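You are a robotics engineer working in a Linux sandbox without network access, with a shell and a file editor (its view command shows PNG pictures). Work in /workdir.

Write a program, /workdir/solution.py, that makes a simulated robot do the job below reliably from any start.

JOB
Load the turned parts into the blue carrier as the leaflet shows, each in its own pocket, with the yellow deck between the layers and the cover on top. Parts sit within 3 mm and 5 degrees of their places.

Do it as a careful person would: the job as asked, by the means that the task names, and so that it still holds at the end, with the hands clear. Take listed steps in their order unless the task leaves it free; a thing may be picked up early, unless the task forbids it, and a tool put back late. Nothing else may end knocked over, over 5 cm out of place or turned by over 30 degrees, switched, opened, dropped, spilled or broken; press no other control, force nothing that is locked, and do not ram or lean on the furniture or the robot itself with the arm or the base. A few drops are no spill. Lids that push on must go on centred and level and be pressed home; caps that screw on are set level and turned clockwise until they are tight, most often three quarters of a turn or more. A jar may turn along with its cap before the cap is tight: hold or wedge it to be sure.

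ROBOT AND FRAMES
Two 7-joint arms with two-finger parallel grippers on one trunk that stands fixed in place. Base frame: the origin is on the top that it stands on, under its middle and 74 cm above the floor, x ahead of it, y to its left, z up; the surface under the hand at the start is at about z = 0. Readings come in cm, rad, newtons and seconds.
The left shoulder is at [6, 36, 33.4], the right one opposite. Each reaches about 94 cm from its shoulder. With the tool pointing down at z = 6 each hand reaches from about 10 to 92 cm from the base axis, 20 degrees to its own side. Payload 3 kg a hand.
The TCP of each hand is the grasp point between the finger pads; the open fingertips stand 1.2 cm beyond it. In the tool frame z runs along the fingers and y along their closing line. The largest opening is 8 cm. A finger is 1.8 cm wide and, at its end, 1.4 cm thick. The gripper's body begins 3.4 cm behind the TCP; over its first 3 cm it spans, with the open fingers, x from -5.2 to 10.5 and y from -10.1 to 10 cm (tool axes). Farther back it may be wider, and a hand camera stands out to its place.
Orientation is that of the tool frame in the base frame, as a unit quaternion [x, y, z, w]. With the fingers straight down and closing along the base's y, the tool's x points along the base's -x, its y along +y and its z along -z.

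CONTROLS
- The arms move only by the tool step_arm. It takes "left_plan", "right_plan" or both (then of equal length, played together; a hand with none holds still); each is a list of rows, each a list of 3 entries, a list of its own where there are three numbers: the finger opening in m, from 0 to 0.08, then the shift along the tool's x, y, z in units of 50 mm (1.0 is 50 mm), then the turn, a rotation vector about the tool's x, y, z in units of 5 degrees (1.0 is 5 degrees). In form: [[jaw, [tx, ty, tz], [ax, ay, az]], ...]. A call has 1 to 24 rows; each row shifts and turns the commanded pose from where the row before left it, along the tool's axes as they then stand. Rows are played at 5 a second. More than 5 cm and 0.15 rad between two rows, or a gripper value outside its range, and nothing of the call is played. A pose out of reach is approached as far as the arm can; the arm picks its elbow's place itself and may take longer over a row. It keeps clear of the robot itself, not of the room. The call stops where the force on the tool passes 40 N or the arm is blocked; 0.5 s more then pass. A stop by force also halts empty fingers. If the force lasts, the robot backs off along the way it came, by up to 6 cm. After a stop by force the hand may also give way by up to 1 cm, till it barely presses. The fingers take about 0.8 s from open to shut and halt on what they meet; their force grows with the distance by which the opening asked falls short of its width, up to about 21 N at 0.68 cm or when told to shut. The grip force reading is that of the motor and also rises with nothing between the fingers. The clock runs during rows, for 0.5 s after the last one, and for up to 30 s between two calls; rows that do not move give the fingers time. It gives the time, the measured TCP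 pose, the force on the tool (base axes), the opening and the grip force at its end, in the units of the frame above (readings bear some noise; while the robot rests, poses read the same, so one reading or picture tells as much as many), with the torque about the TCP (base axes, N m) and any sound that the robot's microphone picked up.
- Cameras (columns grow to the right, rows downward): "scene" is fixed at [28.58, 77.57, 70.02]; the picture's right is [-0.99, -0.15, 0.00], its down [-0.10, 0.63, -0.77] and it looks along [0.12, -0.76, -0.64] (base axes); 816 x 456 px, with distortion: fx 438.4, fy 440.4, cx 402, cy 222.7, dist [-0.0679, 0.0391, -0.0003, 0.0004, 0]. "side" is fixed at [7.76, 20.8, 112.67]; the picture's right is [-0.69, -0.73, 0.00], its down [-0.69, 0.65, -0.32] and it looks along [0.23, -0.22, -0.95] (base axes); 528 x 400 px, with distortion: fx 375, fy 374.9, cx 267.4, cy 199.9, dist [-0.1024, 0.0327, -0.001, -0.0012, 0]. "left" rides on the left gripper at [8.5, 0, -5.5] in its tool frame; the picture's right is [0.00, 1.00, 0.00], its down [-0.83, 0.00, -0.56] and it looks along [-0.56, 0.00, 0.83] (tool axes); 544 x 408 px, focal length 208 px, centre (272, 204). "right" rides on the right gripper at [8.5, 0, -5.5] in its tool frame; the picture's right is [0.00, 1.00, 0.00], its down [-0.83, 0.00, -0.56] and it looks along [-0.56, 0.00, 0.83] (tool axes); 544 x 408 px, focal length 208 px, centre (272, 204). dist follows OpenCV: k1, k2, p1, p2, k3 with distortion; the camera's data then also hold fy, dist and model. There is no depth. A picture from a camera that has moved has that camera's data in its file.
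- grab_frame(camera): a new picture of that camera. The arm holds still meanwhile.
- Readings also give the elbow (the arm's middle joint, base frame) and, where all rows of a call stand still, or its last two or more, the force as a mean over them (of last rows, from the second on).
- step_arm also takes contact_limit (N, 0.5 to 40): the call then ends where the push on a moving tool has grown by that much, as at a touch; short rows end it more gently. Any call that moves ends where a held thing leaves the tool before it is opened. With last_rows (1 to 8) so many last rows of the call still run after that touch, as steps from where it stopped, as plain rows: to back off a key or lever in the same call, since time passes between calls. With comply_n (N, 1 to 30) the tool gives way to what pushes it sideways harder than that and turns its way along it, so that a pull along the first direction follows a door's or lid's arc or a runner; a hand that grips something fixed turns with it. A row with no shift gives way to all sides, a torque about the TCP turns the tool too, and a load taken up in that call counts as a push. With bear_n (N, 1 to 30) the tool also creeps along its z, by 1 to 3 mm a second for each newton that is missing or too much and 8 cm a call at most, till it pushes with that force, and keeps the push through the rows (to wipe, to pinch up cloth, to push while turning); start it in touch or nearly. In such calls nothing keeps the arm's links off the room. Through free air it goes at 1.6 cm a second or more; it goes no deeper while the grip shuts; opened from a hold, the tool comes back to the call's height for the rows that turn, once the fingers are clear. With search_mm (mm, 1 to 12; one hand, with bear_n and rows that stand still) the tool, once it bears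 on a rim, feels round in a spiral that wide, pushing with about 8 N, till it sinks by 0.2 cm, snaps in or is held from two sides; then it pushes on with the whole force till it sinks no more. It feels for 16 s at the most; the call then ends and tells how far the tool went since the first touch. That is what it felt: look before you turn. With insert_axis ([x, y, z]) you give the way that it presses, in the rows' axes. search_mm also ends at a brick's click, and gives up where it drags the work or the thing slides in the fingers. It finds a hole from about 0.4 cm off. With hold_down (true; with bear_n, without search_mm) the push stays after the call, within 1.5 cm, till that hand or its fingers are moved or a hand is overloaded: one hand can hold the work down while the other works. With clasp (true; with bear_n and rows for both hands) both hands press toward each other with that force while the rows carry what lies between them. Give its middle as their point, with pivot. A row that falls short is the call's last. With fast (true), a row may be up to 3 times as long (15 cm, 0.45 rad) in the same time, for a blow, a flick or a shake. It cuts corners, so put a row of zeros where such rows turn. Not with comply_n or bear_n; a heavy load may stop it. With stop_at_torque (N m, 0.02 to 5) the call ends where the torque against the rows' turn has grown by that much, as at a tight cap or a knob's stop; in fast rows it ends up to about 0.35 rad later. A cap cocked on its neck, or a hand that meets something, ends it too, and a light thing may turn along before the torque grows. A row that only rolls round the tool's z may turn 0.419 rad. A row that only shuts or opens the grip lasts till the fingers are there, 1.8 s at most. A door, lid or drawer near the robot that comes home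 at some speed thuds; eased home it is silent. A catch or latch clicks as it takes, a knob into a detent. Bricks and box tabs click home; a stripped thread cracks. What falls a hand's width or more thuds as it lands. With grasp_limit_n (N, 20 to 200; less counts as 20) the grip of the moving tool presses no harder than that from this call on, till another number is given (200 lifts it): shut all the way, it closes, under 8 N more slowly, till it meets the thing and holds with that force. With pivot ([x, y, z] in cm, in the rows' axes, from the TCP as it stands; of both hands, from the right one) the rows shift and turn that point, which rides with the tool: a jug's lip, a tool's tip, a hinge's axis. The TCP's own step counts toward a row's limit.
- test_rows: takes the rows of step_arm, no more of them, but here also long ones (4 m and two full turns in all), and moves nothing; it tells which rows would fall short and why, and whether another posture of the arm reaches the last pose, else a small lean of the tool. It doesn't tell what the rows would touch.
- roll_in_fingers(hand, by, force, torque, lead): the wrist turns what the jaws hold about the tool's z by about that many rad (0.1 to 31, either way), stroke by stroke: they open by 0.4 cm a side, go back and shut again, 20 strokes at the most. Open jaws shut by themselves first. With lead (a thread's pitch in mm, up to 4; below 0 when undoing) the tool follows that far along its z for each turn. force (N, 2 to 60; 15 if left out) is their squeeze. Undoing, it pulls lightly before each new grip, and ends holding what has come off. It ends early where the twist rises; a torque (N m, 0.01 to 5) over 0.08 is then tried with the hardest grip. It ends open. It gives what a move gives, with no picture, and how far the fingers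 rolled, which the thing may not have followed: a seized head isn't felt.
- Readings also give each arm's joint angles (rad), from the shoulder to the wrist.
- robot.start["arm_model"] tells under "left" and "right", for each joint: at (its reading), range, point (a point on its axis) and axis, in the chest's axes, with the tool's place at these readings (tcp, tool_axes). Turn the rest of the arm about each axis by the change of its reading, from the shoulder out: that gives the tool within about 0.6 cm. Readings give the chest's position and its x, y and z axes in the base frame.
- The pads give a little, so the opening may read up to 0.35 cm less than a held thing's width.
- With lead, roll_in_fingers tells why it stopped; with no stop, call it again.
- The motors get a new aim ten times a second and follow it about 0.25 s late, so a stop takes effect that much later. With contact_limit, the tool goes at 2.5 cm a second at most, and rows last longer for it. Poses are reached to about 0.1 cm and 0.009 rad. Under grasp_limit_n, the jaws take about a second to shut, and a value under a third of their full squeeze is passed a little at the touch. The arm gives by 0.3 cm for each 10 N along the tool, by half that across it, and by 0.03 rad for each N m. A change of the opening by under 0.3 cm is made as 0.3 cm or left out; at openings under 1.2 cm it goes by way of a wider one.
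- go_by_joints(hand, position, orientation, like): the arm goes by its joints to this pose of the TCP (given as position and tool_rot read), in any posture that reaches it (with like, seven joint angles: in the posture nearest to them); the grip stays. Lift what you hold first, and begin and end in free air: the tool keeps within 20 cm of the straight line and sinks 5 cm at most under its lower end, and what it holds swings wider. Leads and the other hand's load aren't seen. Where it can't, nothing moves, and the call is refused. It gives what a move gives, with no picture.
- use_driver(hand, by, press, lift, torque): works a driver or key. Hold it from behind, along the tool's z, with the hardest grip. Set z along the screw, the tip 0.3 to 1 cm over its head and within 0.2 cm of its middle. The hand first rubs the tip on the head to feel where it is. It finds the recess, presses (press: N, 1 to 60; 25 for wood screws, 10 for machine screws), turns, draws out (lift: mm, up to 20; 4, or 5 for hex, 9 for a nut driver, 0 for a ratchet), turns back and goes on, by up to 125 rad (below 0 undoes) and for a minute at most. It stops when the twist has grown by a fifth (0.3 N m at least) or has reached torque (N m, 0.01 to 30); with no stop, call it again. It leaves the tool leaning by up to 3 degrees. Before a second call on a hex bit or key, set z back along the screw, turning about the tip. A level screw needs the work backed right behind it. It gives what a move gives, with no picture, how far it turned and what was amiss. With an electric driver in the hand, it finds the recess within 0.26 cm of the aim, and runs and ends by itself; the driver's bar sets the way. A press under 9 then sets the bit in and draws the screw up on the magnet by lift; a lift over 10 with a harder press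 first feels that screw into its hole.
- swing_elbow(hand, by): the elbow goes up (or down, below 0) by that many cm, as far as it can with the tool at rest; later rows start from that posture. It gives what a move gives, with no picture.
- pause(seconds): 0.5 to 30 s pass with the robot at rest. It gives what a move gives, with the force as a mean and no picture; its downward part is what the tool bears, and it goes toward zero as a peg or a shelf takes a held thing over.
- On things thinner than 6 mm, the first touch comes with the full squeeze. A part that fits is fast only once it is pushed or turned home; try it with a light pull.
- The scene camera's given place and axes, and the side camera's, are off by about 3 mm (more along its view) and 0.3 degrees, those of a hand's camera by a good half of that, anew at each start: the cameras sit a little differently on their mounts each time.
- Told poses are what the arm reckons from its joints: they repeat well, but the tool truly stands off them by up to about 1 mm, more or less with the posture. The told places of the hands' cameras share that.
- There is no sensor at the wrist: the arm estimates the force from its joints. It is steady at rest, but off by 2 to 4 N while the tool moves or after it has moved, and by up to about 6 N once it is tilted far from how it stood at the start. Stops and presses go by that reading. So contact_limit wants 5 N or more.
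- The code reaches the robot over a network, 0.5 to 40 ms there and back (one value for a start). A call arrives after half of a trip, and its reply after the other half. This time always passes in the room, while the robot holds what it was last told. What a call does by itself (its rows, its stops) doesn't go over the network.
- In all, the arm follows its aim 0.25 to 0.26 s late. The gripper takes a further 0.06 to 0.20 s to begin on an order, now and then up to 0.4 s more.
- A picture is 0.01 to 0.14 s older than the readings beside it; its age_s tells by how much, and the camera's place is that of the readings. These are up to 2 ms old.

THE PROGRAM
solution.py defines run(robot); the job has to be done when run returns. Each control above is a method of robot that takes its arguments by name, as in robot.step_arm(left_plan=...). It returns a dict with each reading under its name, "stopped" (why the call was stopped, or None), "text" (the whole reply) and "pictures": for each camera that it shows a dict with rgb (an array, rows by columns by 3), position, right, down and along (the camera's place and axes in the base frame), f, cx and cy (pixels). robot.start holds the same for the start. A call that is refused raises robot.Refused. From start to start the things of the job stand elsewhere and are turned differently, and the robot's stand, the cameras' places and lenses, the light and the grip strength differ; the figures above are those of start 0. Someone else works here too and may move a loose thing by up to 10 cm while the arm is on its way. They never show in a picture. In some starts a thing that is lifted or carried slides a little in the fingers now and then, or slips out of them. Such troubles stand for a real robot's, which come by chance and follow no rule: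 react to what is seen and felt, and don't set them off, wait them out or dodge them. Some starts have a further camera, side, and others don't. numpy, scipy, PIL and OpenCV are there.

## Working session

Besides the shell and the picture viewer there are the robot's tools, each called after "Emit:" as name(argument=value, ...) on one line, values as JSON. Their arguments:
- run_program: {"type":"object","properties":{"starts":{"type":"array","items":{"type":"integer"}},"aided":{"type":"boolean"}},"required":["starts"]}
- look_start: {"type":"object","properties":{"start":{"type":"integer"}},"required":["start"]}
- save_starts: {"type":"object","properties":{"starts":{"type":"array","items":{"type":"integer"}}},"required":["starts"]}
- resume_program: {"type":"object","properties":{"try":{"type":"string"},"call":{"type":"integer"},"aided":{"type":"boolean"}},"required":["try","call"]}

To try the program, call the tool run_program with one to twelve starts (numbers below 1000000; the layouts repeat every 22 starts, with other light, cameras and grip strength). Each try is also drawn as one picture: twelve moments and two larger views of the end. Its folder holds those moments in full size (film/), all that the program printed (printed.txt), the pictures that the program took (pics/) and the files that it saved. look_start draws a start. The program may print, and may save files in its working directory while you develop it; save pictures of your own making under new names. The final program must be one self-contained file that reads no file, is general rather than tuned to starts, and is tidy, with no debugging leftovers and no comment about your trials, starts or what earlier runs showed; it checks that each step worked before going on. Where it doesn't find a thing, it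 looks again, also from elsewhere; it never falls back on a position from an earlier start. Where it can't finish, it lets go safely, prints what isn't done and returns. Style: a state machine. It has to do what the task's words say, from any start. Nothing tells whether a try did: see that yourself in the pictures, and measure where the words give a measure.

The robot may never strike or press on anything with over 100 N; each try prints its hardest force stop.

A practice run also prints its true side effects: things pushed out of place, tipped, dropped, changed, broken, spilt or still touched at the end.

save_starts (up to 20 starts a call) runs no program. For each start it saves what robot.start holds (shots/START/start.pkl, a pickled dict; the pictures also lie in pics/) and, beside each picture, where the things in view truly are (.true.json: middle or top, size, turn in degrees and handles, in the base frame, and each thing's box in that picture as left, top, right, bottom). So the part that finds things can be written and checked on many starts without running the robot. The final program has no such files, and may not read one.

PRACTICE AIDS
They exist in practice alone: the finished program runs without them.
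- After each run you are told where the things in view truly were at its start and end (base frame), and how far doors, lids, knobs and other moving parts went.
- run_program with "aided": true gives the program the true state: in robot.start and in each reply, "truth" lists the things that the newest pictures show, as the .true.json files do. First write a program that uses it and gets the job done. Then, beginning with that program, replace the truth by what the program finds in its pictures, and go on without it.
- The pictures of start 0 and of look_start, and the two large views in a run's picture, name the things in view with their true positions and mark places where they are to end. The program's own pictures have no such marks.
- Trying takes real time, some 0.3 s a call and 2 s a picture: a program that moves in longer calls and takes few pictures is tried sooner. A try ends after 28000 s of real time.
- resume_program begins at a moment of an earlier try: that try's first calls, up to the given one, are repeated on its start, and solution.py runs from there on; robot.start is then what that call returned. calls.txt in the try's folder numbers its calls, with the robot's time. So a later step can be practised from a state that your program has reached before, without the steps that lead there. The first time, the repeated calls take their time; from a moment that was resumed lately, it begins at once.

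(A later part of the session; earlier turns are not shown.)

```bash
cd /workdir && ls && wc -l src/*.py && cat build.sh && cat src/a_model.py
```

```text
an.py
ba.py
build.sh
built.py
calib.py
calls.py
dbg.py
dev.py
ed.py
geo.py
kin.py
lg.sh
lib.py
maps.py
mkhand.py
mock.py
mont.py
pics
runs
shots
show.py
slides.py
slips.py
solution.py
src
srch.py
start0
t_clut.py
t_fallen.py
t_fit.py
t_hand.py
t_miss.py
t_pads.py
t_probe.py
t_stock.py
t_survey.py
tmp
truth.py
  336 src/a_model.py
  262 src/b_vision.py
   89 src/c_search.py
  162 src/d_arm.py
  240 src/e_world.py
  242 src/f_plan.py
  349 src/g_job.py
   79 src/z_dev.py
 1759 total
#!/bin/sh
cd /workdir
if [ "$1" = final ]; then cat src/[a-y]_*.py | grep -v '# DEV$' > solution.py; else cat src/[a-z]_*.py > solution.py; fi
python -c "import solution" && wc -l solution.py
"""Load the turned parts into the blue carrier: spacers, deck, spigots and bushes, cover.

Things are found in the hand cameras' pictures by their colour, and then measured by fitting
their known edges. A held thing and its seat are measured by the same camera, so the error of
the camera's mount cancels. A state machine (class Job) takes one thing at a time to its seat.

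Lengths are in cm and angles in rad. A pose is a 4 x 4 matrix, in the base frame unless said
otherwise. A thing's own frame lies in the middle of its underside, with z up.
"""

from copy import copy
from dataclasses import dataclass
from enum import Enum, auto
from functools import cached_property
from itertools import product

import cv2
import numpy as np
from scipy.ndimage import binary_erosion, binary_opening, gaussian_filter1d
from scipy.spatial.distance import cdist
from scipy.spatial.transform import Rotation

X, Y, Z = np.eye(3)
DEG = np.pi / 180


# --------------------------------------------------------------------------------------------
# Poses
# --------------------------------------------------------------------------------------------

def make_pose(position=(0, 0, 0), rotation=np.eye(3)):
    pose = np.eye(4)
    pose[:3, :3], pose[:3, 3] = rotation, position
    return pose


def turn(vector):
    return Rotation.from_rotvec(vector).as_matrix()


def turn_vector(rotation):
    return Rotation.from_matrix(rotation).as_rotvec()


def spin(angle):
    return make_pose(rotation=turn(angle * Z))


def inverse(pose):
    return np.linalg.inv(pose)


def apply(pose, points):
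    return points @ pose[:3, :3].T + pose[:3, 3]


def shifted(pose, shift):
    return make_pose(pose[:3, 3] + shift, pose[:3, :3])


def at_height(pose, height):
    return shifted(pose, (height - pose[2, 3]) * Z)


def difference(pose, origin):
    """The shift and the turn, in base axes, that lead from origin to pose."""
    return np.r_[pose[:3, 3] - origin[:3, 3], turn_vector(pose[:3, :3] @ origin[:3, :3].T)]


def displaced(pose, change):
    return make_pose(pose[:3, 3] + change[:3], turn(change[3:]) @ pose[:3, :3])


def norm(vectors):
    return np.linalg.norm(vectors, axis=-1)


def unit(vectors):
    return vectors / np.maximum(norm(vectors), 1e-9)[..., None]


def wrap(angle, period=2 * np.pi):
    return (angle + period / 2) % period - period / 2


def heading(vector):
    return np.arctan2(vector[1], vector[0])


def tilt(pose):
    return np.arccos(np.clip(pose[2, 2], -1, 1))


def tool_rotation(yaw, pitch=0.0):
    """Fingers down, the camera looking toward yaw; a positive pitch raises the camera."""
    return turn(yaw * Z) @ turn((np.pi + pitch) * Y)


def spokes(count):
    angles = (np.arange(count) + 0.5) * 2 * np.pi / count
    return np.c_[np.cos(angles), np.sin(angles), np.zeros(count)]


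def spaced(low, high, step):
    return np.linspace(low, high, int(np.ceil(abs(high - low) / step)) + 1)


def as_spheres(points, radius=0.0):
    return np.c_[points, np.full(len(points), radius)]


def cylinder(radius, bottom, top, x=0.0):
    """Points on the wall of an upright cylinder."""
    ring = radius * spokes(max(8, int(9 * radius))) + x * X
    return np.concatenate([ring + z * Z for z in spaced(bottom, top, 1.0)])


def slab(half_x, half_y, bottom, top):
    """Points on the top and the underside of a box."""
    return np.array(list(product(spaced(-half_x, half_x, 1.0), spaced(-half_y, half_y, 1.0),
                                 (bottom, top))))


# --------------------------------------------------------------------------------------------
# The things of the job
# --------------------------------------------------------------------------------------------

@dataclass
class Edge:
    """Points on an edge. The picture's channel falls where one crosses it toward `across`."""
    channel: str
    points: np.ndarray
    along: np.ndarray
    across: np.ndarray


def level_edge(channel, points, across):
    return Edge(channel, points, np.cross(across, Z), across)


class Shape:
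    """What parts and plates share. Their first solid is their body."""

    @property
    def box(self):
        return self.solids[0].min(axis=0), self.solids[0].max(axis=0)

    @property
    def middle(self):
        return self.box[1] * Z / 2


@dataclass(eq=False)
class Part(Shape):
    """A turned part: a stack of (radius, top) steps, each with a chamfered top."""
    name: str
    steps: tuple
    grip_height: float
    bore: float = 0.0
    chamfer: float = 0.15
    colour: str = "grey"

    @property
    def height(self):
        return self.steps[-1][1]

    @property
    def radius(self):
        return self.steps[0][0]

    @property
    def grip_width(self):
        return 2 * self.steps[-1][0]

    @cached_property
    def solids(self):
        bottoms = [0.0] + [top for _, top in self.steps]
        return [cylinder(radius, bottom, top) for (radius, top), bottom in zip(self.steps, bottoms)]

    @cached_property
    def face(self):
        """Points that show the part's colour from above."""
        return (self.steps[-1][0] + self.bore) / 2 * spokes(12) + self.height * Z

    @cached_property
    def skin(self):
        """Patches of the surface: their middles, their normals and their areas."""
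        profile = [(self.bore, 0.0)]
        for radius, top in self.steps:
            profile += [(radius, profile[-1][1]), (radius, top)]
        profile.append((self.bore, self.height))
        patches = []
        for start, end in zip(profile, profile[1:]):
            outward, upward = np.subtract(end, start) / 5
            for (radius, z), out in product(np.linspace(start, end, 11)[1::2], spokes(20)):
                patches.append((radius * out + z * Z, unit(upward * out - outward * Z),
                                np.hypot(outward, upward) * radius * np.pi / 10))
        return [np.array(column) for column in zip(*patches)]

    def edges(self, eye):
        """The outline of the grey end faces; the walls only mirror what is around them."""
        out = spokes(48)
        edges = []
        for radius, top in self.steps:
            rim = radius * out + (top - self.chamfer) * Z
            hidden = np.sum((eye - rim) * (out + Z), axis=1) < 0
            rim[hidden] += self.chamfer * (Z - out[hidden])
            clear = np.ones(len(rim), bool)
            for other_radius, other_top in self.steps:
                if other_top != top:
                    crossing = rim + (eye - rim) * (other_top - rim[:, 2:]) / (eye[2] - rim[:, 2:])
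                    ray = np.linspace(rim, crossing, 6) if other_top > top else crossing[None]
                    clear &= norm(ray[..., :2]).min(axis=0) > other_radius + 0.15
            edges.append(level_edge("grey", rim[clear], out[clear]))
            if radius < self.radius:
                near = ~clear & (np.sum(unit(eye - rim) * out, axis=1) > 0.4)
                edges.append(level_edge("light", rim[near], out[near]))
        return edges


@dataclass(eq=False)
class Plate(Shape):
    """The base, the deck or the cover. Holes and pockets are (x, y, radius) of their walls."""
    name: str
    colour: str
    thickness: float
    holes: tuple
    fittings: tuple
    grip_height: float = 0.0
    grip_width: float = 0.0
    chamfer: float = 0.15
    half_length: float = 14.0
    half_width: float = 7.25
    corner: float = 1.2

    @cached_property
    def solids(self):
        return [slab(self.half_length, self.half_width, 0.0, self.thickness), *self.fittings]

    @cached_property
    def face(self):
        """Points that show the plate's colour from above."""
        points, out = self.outline
        return points - 0.4 * out

    @cached_property
    def skin(self):
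        """Patches of the top and the walls: their middles, their normals and their areas."""
        top = np.array(list(product(np.linspace(-1, 1, 57)[1::2] * self.half_length,
                                    np.linspace(-1, 1, 31)[1::2] * self.half_width, [self.thickness])))
        rim, out = self.outline
        areas = (4 * self.half_length * self.half_width / len(top),
                 4 * (self.half_length + self.half_width) * self.thickness / len(rim))
        return (np.r_[top, rim - self.thickness / 2 * Z], np.r_[np.tile(Z, (len(top), 1)), out],
                np.repeat(areas, (len(top), len(rim))))

    @cached_property
    def outline(self):
        inner = np.array([self.half_length - self.corner, self.half_width - self.corner, 0.0])
        pairs = [(np.sign(out) * inner, out) for out in spokes(12)]
        for side in (-1, 1):
            pairs += [([x, side * inner[1], 0], side * Y) for x in spaced(-inner[0], inner[0], 0.5)]
            pairs += [([side * inner[0], y, 0], side * X) for y in spaced(-inner[1], inner[1], 0.35)]
        points, out = (np.array(column) for column in zip(*pairs))
        return points + self.corner * out + self.thickness * Z, out

    def edges(self, eye):
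        points, out = self.outline
        facing = np.sum(unit(eye - points) * out, axis=1)
        wall_shows, wall_hidden = facing > 0.25, facing < 0.0
        edges = [level_edge(self.colour, points[wall_hidden], out[wall_hidden]),
                 level_edge("light", points[wall_shows], out[wall_shows])]
        ring = spokes(20)
        for x, y, radius in self.holes:
            rim = radius * ring + [x, y, self.thickness - self.chamfer]
            slope = np.sum(unit(rim - eye) * ring, axis=1)
            far, near = slope > 0.28, (slope < -0.15) & (radius > 1)
            rim[near] += self.chamfer * (Z + ring[near])
            edges.append(level_edge("light", rim[far | near], -ring[far | near]))
        return edges


POCKETS = list(product((-7.2, 0.0, 7.2), (-4.0, 4.0)))
POSTS = (-12.2, 12.2)
POST_STEPS = ((1.0, 2.2, 6.3), (0.7, 6.3, 10.5), (0.45, 10.5, 12.2))    # radius, bottom, top

SPACER = Part("spacer", ((2.4, 5.0),), grip_height=3.8)
BUSH = Part("bush", ((2.0, 3.6),), grip_height=2.8, bore=1.1)
SPIGOT = Part("spigot", ((1.6, 2.15), (1.0, 3.6)), grip_height=3.65)
PARTS = (SPACER, BUSH, SPIGOT)
BASE = Plate("carrier", "blue", 2.2,
             holes=tuple((x, y, 2.45) for x, y in POCKETS),
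             fittings=tuple(cylinder(*step, x) for x in POSTS for step in POST_STEPS))
DECK = Plate("deck", "yellow", 1.3,
             holes=(*((x, y, 2.05 if x else 1.65) for x, y in POCKETS),
                    *((x, 0.0, 0.78) for x in POSTS)),
             fittings=(slab(3.0, 0.65, 1.3, 3.6),), grip_height=2.9, grip_width=6.0)
COVER = Plate("cover", "blue", 0.4,
              holes=tuple((x, 0.0, 0.58) for x in POSTS),
              fittings=(cylinder(1.6, 0.4, 3.0),), grip_height=2.3, grip_width=3.2)


@dataclass(eq=False)
class Seat:
    """A thing's place in the carrier's frame, and over what depth it is guided into it."""
    shape: object
    pose: np.ndarray
    depth: float


LAYERS = ([Seat(SPACER, make_pose((x, y, 1.1)), 1.1) for x, y in POCKETS],
          [Seat(DECK, make_pose(6.3 * Z), 5.9)],
          [Seat(BUSH if x else SPIGOT, make_pose((x, y, 6.7)), 0.9) for x, y in POCKETS],
          [Seat(COVER, make_pose(10.5 * Z), 1.7)])
POCKETS_OF = {BASE: LAYERS[0], DECK: LAYERS[2]}


@dataclass(eq=False)
class Thing:
    """A part or a plate. A fallen one neither stands on the table nor sits in a seat."""
    shape: object
    pose: np.ndarray
    seat: Seat = None
    fallen: bool = False

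    @property
    def place(self):
        return self.pose[:3, 3]

    @property
    def middle(self):
        return apply(self.pose, self.shape.middle)

    @property
    def solids(self):
        return [apply(self.pose, solid) for solid in self.shape.solids]
```

```bash
cd /workdir && cat src/g_job.py src/z_dev.py
```

```text
# --------------------------------------------------------------------------------------------
# The job
# --------------------------------------------------------------------------------------------

SURVEY_POSES = np.array([(60 * DEG, 40.0, 33.0, 30 * DEG),      # bearing, radius, height, pitch
                         (28 * DEG, 50.0, 33.0, 15 * DEG),
                         (-5 * DEG, 47.0, 33.0, 25 * DEG),
                         (-52 * DEG, 37.0, 33.0, 30 * DEG)])
SEATED_WITHIN = 0.25
MOST_SURVEYS = 4        # and steps, since a thing was last seated
MOST_STEPS = 90


class State(Enum):
    BEGIN = auto()
    SURVEY = auto()
    SEARCH = auto()
    CHOOSE = auto()
    APPROACH = auto()
    GRASP = auto()
    CARRY = auto()
    ALIGN = auto()
    INSERT = auto()
    RELEASE = auto()
    SET_DOWN = auto()
    LOST = auto()
    CHECK = auto()
    FINISH = auto()


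class Job:
    """The state machine: each state has a method of its name, which returns the next state."""

    def __init__(self, robot):
        self.arms = [Arm(robot, "left"), Arm(robot, "right")]
        self.world = World(self.arms)
        self.planner = Planner(self.world)
        self.thing = None       # the thing that is being worked on
        self.goal = None        # where the tool is to go next
        self.in_hand = None     # the thing's pose in the tool's frame while it is held
        self.grip_width = 0.0   # how far the fingers are open on it
        self.origin = None      # the pose that it was taken from
        self.doubt = None       # the place that is to be searched
        self.checked = 0        # how many layers were seen to be complete
        self.misses = 0         # how often the held thing has missed its seat
        self.surveys = 0

    def run(self):
        state, most_seated, steps = State.BEGIN, 0, 0
        while state is not State.FINISH and steps < MOST_STEPS:
            state = getattr(self, state.name.lower())()
            steps += 1
            seated = sum(bool(thing.seat) for thing in self.world.things)
            if seated > most_seated:
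                most_seated, steps, self.surveys = seated, 0, 0
        self.finish()

    # Helpers ---------------------------------------------------------------------------------

    def load(self, arm):
        """What an arm holds, with its pose brought up to date."""
        if self.in_hand is None or arm is not self.arm:
            return None
        self.thing.pose = arm.pose @ self.in_hand
        return self.thing

    def still_held(self):
        return abs(self.arm.width - self.grip_width + 0.1) < 0.45

    def rise(self, arm, height=TRAVEL_HEIGHT):
        return arm.pose[2, 3] > height - 0.5 or arm.move(at_height(arm.aim, height))

    def swing(self, arm, pose, posture=None):
        """Rise, and go to a pose over the things. Tells whether the arm got there."""
        if posture is None:
            posture = arm.chain.solve(pose)[0][0]
        self.rise(arm)
        return all(arm.swing(*leg) for leg in self.planner.route(arm, pose, posture, self.load(arm)))

    def park(self, arm):
        return norm(difference(arm.pose, arm.parking)) < 1.0 or self.swing(arm, arm.parking)

    def travel(self, arm, pose, posture=None):
        """Swing an arm to a pose, once the other one is out of its way."""
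        return self.park(self.world.other(arm)) and self.swing(arm, pose, posture)

    def give_up_goal(self, then):
        """Back off from a goal that could not be reached, so that another one is tried."""
        if self.in_hand is not None and not self.still_held():
            return State.LOST
        self.planner.failed.append(self.goal)
        self.rise(self.arm)
        return then

    def search_at(self, place):
        self.doubt = place
        return State.SEARCH

    def look_round(self, place):
        """Take stock round a place, seen from three sides."""
        arm = min(self.arms, key=lambda arm: abs(norm((place - arm.foot)[:2]) - 42) - 15 * (arm is self.arm))
        self.rise(arm)
        arm.set_jaw(8.0)
        self.arm, views = arm, []
        for angle in heading(place - arm.foot) + np.array([-70, 180, 70]) * DEG:
            goal = self.planner.viewpoint(arm, place, 14 * turn(angle * Z) @ X)
            if goal and self.travel(arm, goal.tool, goal.posture):
                views.append(arm.look())
        self.world.take_stock(views, (place[:2] - 26, place[:2] + 26))

    def look_at_load(self):
        """Take a view and note how the held thing lies in the fingers. Gives None if it is gone."""
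        view = self.arm.look()
        if not self.still_held():
            return None
        self.thing.pose = find_held(self.load(self.arm), view)
        self.in_hand = inverse(view.tool) @ self.thing.pose
        return view

    def seated_tool(self):
        """The tool's pose at which the held thing is in its seat, with the least turn from now."""
        seat = self.world.seat_pose(self.goal.target)
        held = inverse(seat) @ self.arm.aim @ self.in_hand
        yaw = heading(held[:3, 0])
        if self.thing.shape not in PARTS:
            yaw -= wrap(yaw, np.pi)
        return seat @ spin(yaw) @ inverse(self.in_hand)

    def aside(self, distance):
        """A shift that lets the camera see past a held plate."""
        return distance * unit(np.cross(self.goal.tool[:3, 1], Z)) * (self.thing.shape not in PARTS)

    def missed(self):
        """Back off from the seat, to try once more or else to take the thing anew."""
        if not self.still_held():
            return State.LOST
        self.misses += 1
        self.arm.feel(at_height(self.arm.aim, TRAVEL_HEIGHT), force=25.0)
        return State.CARRY if self.misses < 3 else State.SET_DOWN

    def let_go(self, gap):
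        self.load(self.arm)
        self.in_hand = None
        self.arm.set_jaw(self.arm.width + gap)
        self.arm.move(shifted(self.arm.aim, 3 * Z), step=1.0)
        self.rise(self.arm)

    # States ----------------------------------------------------------------------------------

    def begin(self):
        """Bring both hands up and back."""
        for arm in self.arms:
            self.rise(arm, 33.0)
            offset = (arm.pose[:3, 3] - arm.foot) * [1, 1, 0]
            arm.move(shifted(arm.aim, -max(0.0, norm(offset) - 45) * unit(offset)), step=4.5)
        return State.SURVEY

    def survey(self):
        """Look over the whole table with both hands, each time from other places."""
        if self.surveys == MOST_SURVEYS:
            return State.FINISH
        change = np.array([12 * DEG, -4.0, 0, 0]) * (0, 1, -1, 0.5)[self.surveys]
        self.surveys += 1
        views = []
        for arm in (self.arm, self.world.other(self.arm)):
            self.rise(arm)
            arm.set_jaw(8.0)
            own = [arm.look() for pose in SURVEY_POSES + change if self.travel(arm, arm.posed(*pose))]
            arm.calibrate(own)
            views += own
        self.world.take_stock(views, WHOLE_AREA)
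        if not self.world.gauge():
            return State.SURVEY
        self.world.map_clutter(views)
        fallen = [thing for thing in self.world.things if thing.fallen]
        return self.search_at(fallen[0].place) if fallen else State.CHOOSE

    def search(self):
        """Look closely at a place where something is not as it should be."""
        self.look_round(self.doubt)
        return State.SURVEY if any(map(self.world.lacks, (*PARTS, DECK, COVER))) else State.CHOOSE

    def choose(self):
        """Pick the next thing: a fallen one, or one for the lowest open layer, or one in the way."""
        world = self.world
        self.checked = min(self.checked, world.full_layers())
        if self.checked < world.full_layers():
            return State.CHECK
        seats = world.open_seats()
        if not seats:
            return State.FINISH
        fallen = [thing for thing in world.things if thing.fallen]
        early = self.planner.hemmed_in() if seats[0].shape is DECK else []
        wanted = world.loose([seat.shape for seat in seats])
        neighbours = [part for part in world.loose(PARTS)
                      if any(norm(part.place - thing.place) < 16 for thing in wanted)]
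        for things in (fallen, early, wanted, neighbours):
            self.goal = self.planner.next_grasp(things, world.other(self.arm))
            if self.goal:
                self.arm, self.thing, self.misses = self.goal.arm, self.goal.target, 0
                return State.APPROACH
        return State.SURVEY

    def approach(self):
        """Go over the thing and see whether it is still there."""
        arm, thing, goal = self.arm, self.thing, self.goal
        arm.set_jaw(goal.opening)
        if not self.travel(arm, goal.hover, goal.posture):
            return self.give_up_goal(State.CHOOSE)
        planned = thing.pose
        if not self.world.track(thing, arm.look()):
            return self.search_at(thing.place)
        change = difference(thing.pose, planned) * [1, 1, 0, 0, 0, thing.shape not in PARTS]
        goal.tool = displaced(goal.tool, change)
        return State.GRASP if norm(change) < 1.0 else State.CHOOSE

    def grasp(self):
        """Go down round the thing, see that it is between the fingers, grip it and lift it."""
        arm, thing, goal = self.arm, self.thing, self.goal
        closing = goal.tool[:3, 1]
        if not arm.move(shifted(goal.tool, 5 * unit(Z - closing[2] * closing))):
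            return self.give_up_goal(State.CHOOSE)
        if not arm.feel(goal.tool):
            return self.give_up_goal(self.search_at(thing.place))
        if not thing.fallen:
            fit = self.world.measure(thing, arm.look(), LEVEL if thing.shape in PARTS else ON_TABLE)
            if fit.good and norm(difference(fit.pose, thing.pose)) < 0.5:
                thing.pose = displaced(thing.pose, difference(fit.pose, thing.pose) / 2)
            elif not any(map(goal.is_like, self.planner.failed)):
                return self.give_up_goal(State.APPROACH)
        self.grip_width, self.origin = goal.opening - APPROACH_GAP, thing.pose
        arm.set_jaw(0.0)
        if not self.still_held():
            arm.set_jaw(goal.opening)
            return self.give_up_goal(self.search_at(thing.place))
        self.in_hand = inverse(arm.pose) @ thing.pose
        if self.in_hand[2, 2] > 0 and thing.shape in (SPACER, BUSH):
            self.in_hand = self.in_hand @ make_pose(thing.shape.height * Z, turn(np.pi * X))
        self.in_hand[1, 3] = 0.0
        if arm.move(shifted(arm.aim, 2 * Z), step=0.7):
            self.rise(arm, TRAVEL_HEIGHT + 6 * (thing.fallen and thing.shape not in PARTS))
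        if not self.still_held():
            return State.LOST
        return State.SET_DOWN if thing.fallen and thing.shape in PARTS else State.CARRY

    def carry(self):
        """Take the held thing over a seat, and see where the carrier is now."""
        arm, world = self.arm, self.world
        self.goal = self.planner.seating(arm, self.thing, self.in_hand)
        if not self.goal:
            return State.SET_DOWN
        if not self.travel(arm, shifted(self.goal.hover, self.aside(6.0)), self.goal.posture):
            return self.give_up_goal(self.missed())
        view = self.look_at_load()
        if not view:
            return State.LOST
        gauge = world.gauge()
        planned = gauge.place
        if not world.track(gauge, view):
            return self.give_up_goal(self.missed())
        return State.ALIGN if norm(gauge.place - planned) < 1.0 else State.CARRY

    def align(self):
        """Lower the thing to just above its seat, and measure both once more from close by."""
        arm, gauge = self.arm, self.world.gauge()
        above = (self.goal.target.depth + 1.2) * Z + self.aside(3.0)
        if not arm.feel(shifted(self.seated_tool(), above)):
            return self.missed()
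        view = self.look_at_load()
        if not view:
            return State.LOST
        fit = self.world.measure(gauge, view)
        if fit.good:
            self.world.put(gauge, fit.pose)
        return self.missed() if fit.refuted and fit.share < 0.3 else State.INSERT

    def insert(self):
        """Feel the thing down into its seat; if it bears on the rim, feel round for the way in."""
        arm, home = self.arm, self.seated_tool()
        if arm.feel(shifted(home, (self.goal.target.depth + 0.3) * Z), step=0.5):
            arm.feel(shifted(home, -0.4 * Z), step=0.3)
        if self.still_held() and arm.pose[2, 3] - home[2, 3] > SEATED_WITHIN:
            arm.feel_round()
        seated = self.still_held() and arm.pose[2, 3] - home[2, 3] < SEATED_WITHIN
        return State.RELEASE if seated else self.missed()

    def release(self):
        """Let go, and see that the thing stays in its seat."""
        world, thing, seat = self.world, self.thing, self.goal.target
        self.let_go(RELEASE_GAP)
        view = self.arm.look()
        thing.seat, thing.fallen = seat, False
        world.put(thing, world.seat_pose(seat))
        if thing.shape in PARTS:
            world.track(world.gauge(), view)
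        return State.CHOOSE if world.check_seat(seat, [view]) else self.search_at(thing.place)

    def set_down(self):
        """Stand the held thing on a free spot, to take it anew from there."""
        arm, thing = self.arm, self.load(self.arm)
        self.goal = self.planner.setting_down(arm, thing, self.in_hand, self.origin)
        if not self.goal:
            return State.FINISH
        if not self.travel(arm, self.goal.hover, self.goal.posture):
            return self.give_up_goal(State.SET_DOWN)
        if not arm.feel(shifted(self.goal.tool, 2.5 * Z)):
            return self.give_up_goal(State.SET_DOWN)
        arm.feel(shifted(self.goal.tool, -0.5 * Z), force=7.0, step=0.3)
        if not self.still_held():
            return State.LOST
        self.let_go(APPROACH_GAP)
        thing.pose = make_pose(thing.place * [1, 1, 0]) @ spin(heading(thing.pose[:3, 0]))
        thing.fallen = False
        if not self.world.track(thing, arm.look()):
            return self.search_at(thing.place)
        return self.search_at(self.world.gauge().place) if self.misses else State.CHOOSE

    def lost(self):
        """The thing has slipped out of the fingers: look for it below them."""
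        self.in_hand = None
        self.world.things.remove(self.thing)
        self.arm.set_jaw(self.arm.width + RELEASE_GAP)
        return self.search_at(at_height(self.arm.pose, 3.0)[:3, 3])

    def check(self):
        """See that all of a layer is in place, before anything covers it."""
        self.look_round(self.world.gauge().place + 3 * Z)
        self.checked = min(self.checked + 1, self.world.full_layers())
        return State.CHOOSE

    def finish(self):
        """Put down what is still held, take the hands away, and tell how the job stands."""
        if self.in_hand is not None:
            self.arm.feel(at_height(self.arm.aim, 2.0))
            self.let_go(RELEASE_GAP)
        for arm in self.arms:
            self.park(arm)
        if self.checked == len(LAYERS):
            print("The carrier is loaded and covered.")
        else:
            missing = [seat.shape.name for layer in LAYERS for seat in layer if not self.world.occupant(seat)]
            print("Not done. Not seen in the carrier:", ", ".join(missing))


def run(robot):
    Job(robot).run()


# ---- development hooks
import pickle, time, traceback, os
np.set_printoptions(precision=2, suppress=True, linewidth=200)
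_SH={'blue carrier base':BASE,'yellow middle deck':DECK,'blue carrier cover':COVER,'large turned spacer':SPACER,'bored bush':BUSH,'stepped spigot':SPIGOT}
class _Stop(Exception): pass
class _Spy:
    def __init__(s,r,log): s.r=r; s.start=r.start; s.Refused=r.Refused; s.calls=[]; s.log=log; s.clock=0; s.truth=[]; s.n=0; s.pics=0; s.old={}
    def __getattr__(s,n):
        def f(**k):
            t0=time.time()
            try: r=getattr(s.r,n)(**k)
            except s.Refused as e: s.calls.append((n,k,str(e))); s.log('   REFUSED',n,str(e)[:300]); raise
            s.n+=1; s.old[n]=s.old.get(n,0)+time.time()-t0
            c={a:b for a,b in r.items() if a!='pictures'}
            c['pictures']={a:{**b,'rgb':cv2.imencode('.png',np.asarray(b['rgb']))[1]} for a,b in (r.get('pictures') or {}).items()}
            s.calls.append((n,k,c)); s.clock=r.get('clock',s.clock)
            if n=='grab_frame':
                s.truth=r.get('truth') or []; s.pics+=1
            if r.get('stopped') and n!='grab_frame': s.log('   stop',n,[a for a in k if 'plan' not in a and n=='step_arm'],str(r['stopped'])[:110])
            if 'search_mm' in k or 'bear_n' in k: s.log('   bear:',r['text'].split('\n')[0][:330])
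            return r
        return f
def _hook(robot,log):
    spy=_Spy(robot,log); job=Job(spy)
    def terr(shape,pose):
        c=[t for t in spy.truth if _SH.get(t['name']) is shape]
        if not c: return ''
        h=max(s[:,2].max() for s in shape.solids); p=apply(pose,h/2*Z)
        t=min(c,key=lambda t:norm(p-t['centre']))
        return f"true-err {p-t['centre']} tilt {t['tilt']}"
    m=World.measure
    def measure(w,thing,views,*a):
        f=m(w,thing,views,*a)
        if job.now not in('survey','search','check'):
            d=difference(f.pose,thing.pose); log('   fit#%d'%spy.pics,thing.shape.name,f.shown,f.count,'%.2f'%f.share,'' if f.good else 'BAD','d',d[:3],d[3:]/DEG,terr(thing.shape,f.pose))
        return f
    World.measure=measure
    for arm in job.arms:
        def mk(arm,name):
            g=getattr(arm,name)
            def w(goal,*a,**k):
                ok=g(goal,*a,**k); d=difference(arm.pose,goal)
                if name=='feel' or not ok or norm(d[:3])>.3: log('   '+name,arm.name,goal[:3,3],ok,'miss',d[:3],d[3:]/DEG,'w',arm.width,'F',spy.calls[-1][2][arm.name+'_contact_force'] if isinstance(spy.calls[-1][2],dict) else '')
                return ok
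            setattr(arm,name,w)
        mk(arm,'feel'); mk(arm,'swing')
    for st in State:
        def mk(name):
            g=getattr(job,name,None)
            def w():
                job.now=name; t=time.process_time(); t0=t; log(name.upper(),'t=%.0f'%spy.clock,'call',spy.n,'pic',spy.pics)
                r=g()
                if name in('survey','search','check'):
                    for t in job.world.things:
                        if t.fallen: log('   fallen',t.shape.name,t.place,t.pose[:3,2],terr(t.shape,t.pose))
                    log('  ',len(job.world.things),' '.join(f"{t.shape.name}{'*' if t.seat else ''}({t.place[0]:.1f},{t.place[1]:.1f}{',tilt%.0f'%(tilt(t.pose)/DEG) if tilt(t.pose)>.1 else ''})" for t in job.world.things))
                if name in('choose','carry') and r in(State.APPROACH,State.INSERT):
                    G=job.goal; log('  >',job.arm.name,job.thing.shape.name,G.tool[:3,3],'yaw %.0f pitch %.0f cost %.1f'%(heading(G.tool[:3,1])/DEG-90,np.arcsin(G.tool[2,0])/DEG,G.cost),np.array(G.gaps),G.posture,'cpu %.1f'%(time.process_time()-t))
                if name=='grasp' and job.in_hand is not None: log('   width',job.arm.width,'in_hand',job.in_hand[:3,3])
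                job.hist=getattr(job,'hist',[])+[name]
                if job.hist[-24:].count('release')==0 and len(job.hist)>24: raise _Stop()
                if spy.clock>DEV_CLOCK or job.surveys>DEV_SURVEYS: raise _Stop()
                return r
            if g: setattr(job,name,w)
        mk(st.name.lower())
    return spy,job
def run(robot):
    out=open('log.txt','w')
    def log(*a): print(*a,file=out,flush=True)
    spy,job=_hook(robot,log); t=time.time()
    try: job.run()
    except _Stop: print('DEV STOP')
    except Exception: log(traceback.format_exc()); print(traceback.format_exc()[-600:])
    print('clock %.0f real %.0f cpu %.0f calls %d pics %d surveys %d'%(spy.clock,time.time()-t,time.process_time(),spy.n,spy.pics,job.surveys))
    print({a:int(b) for a,b in spy.old.items()},time.strftime('%H:%M:%S'))
    pickle.dump(({a:b for a,b in robot.start.items() if a!='pictures'},spy.calls),open('rec.pkl','wb'))
DEV_CLOCK=900; DEV_SURVEYS=4
```

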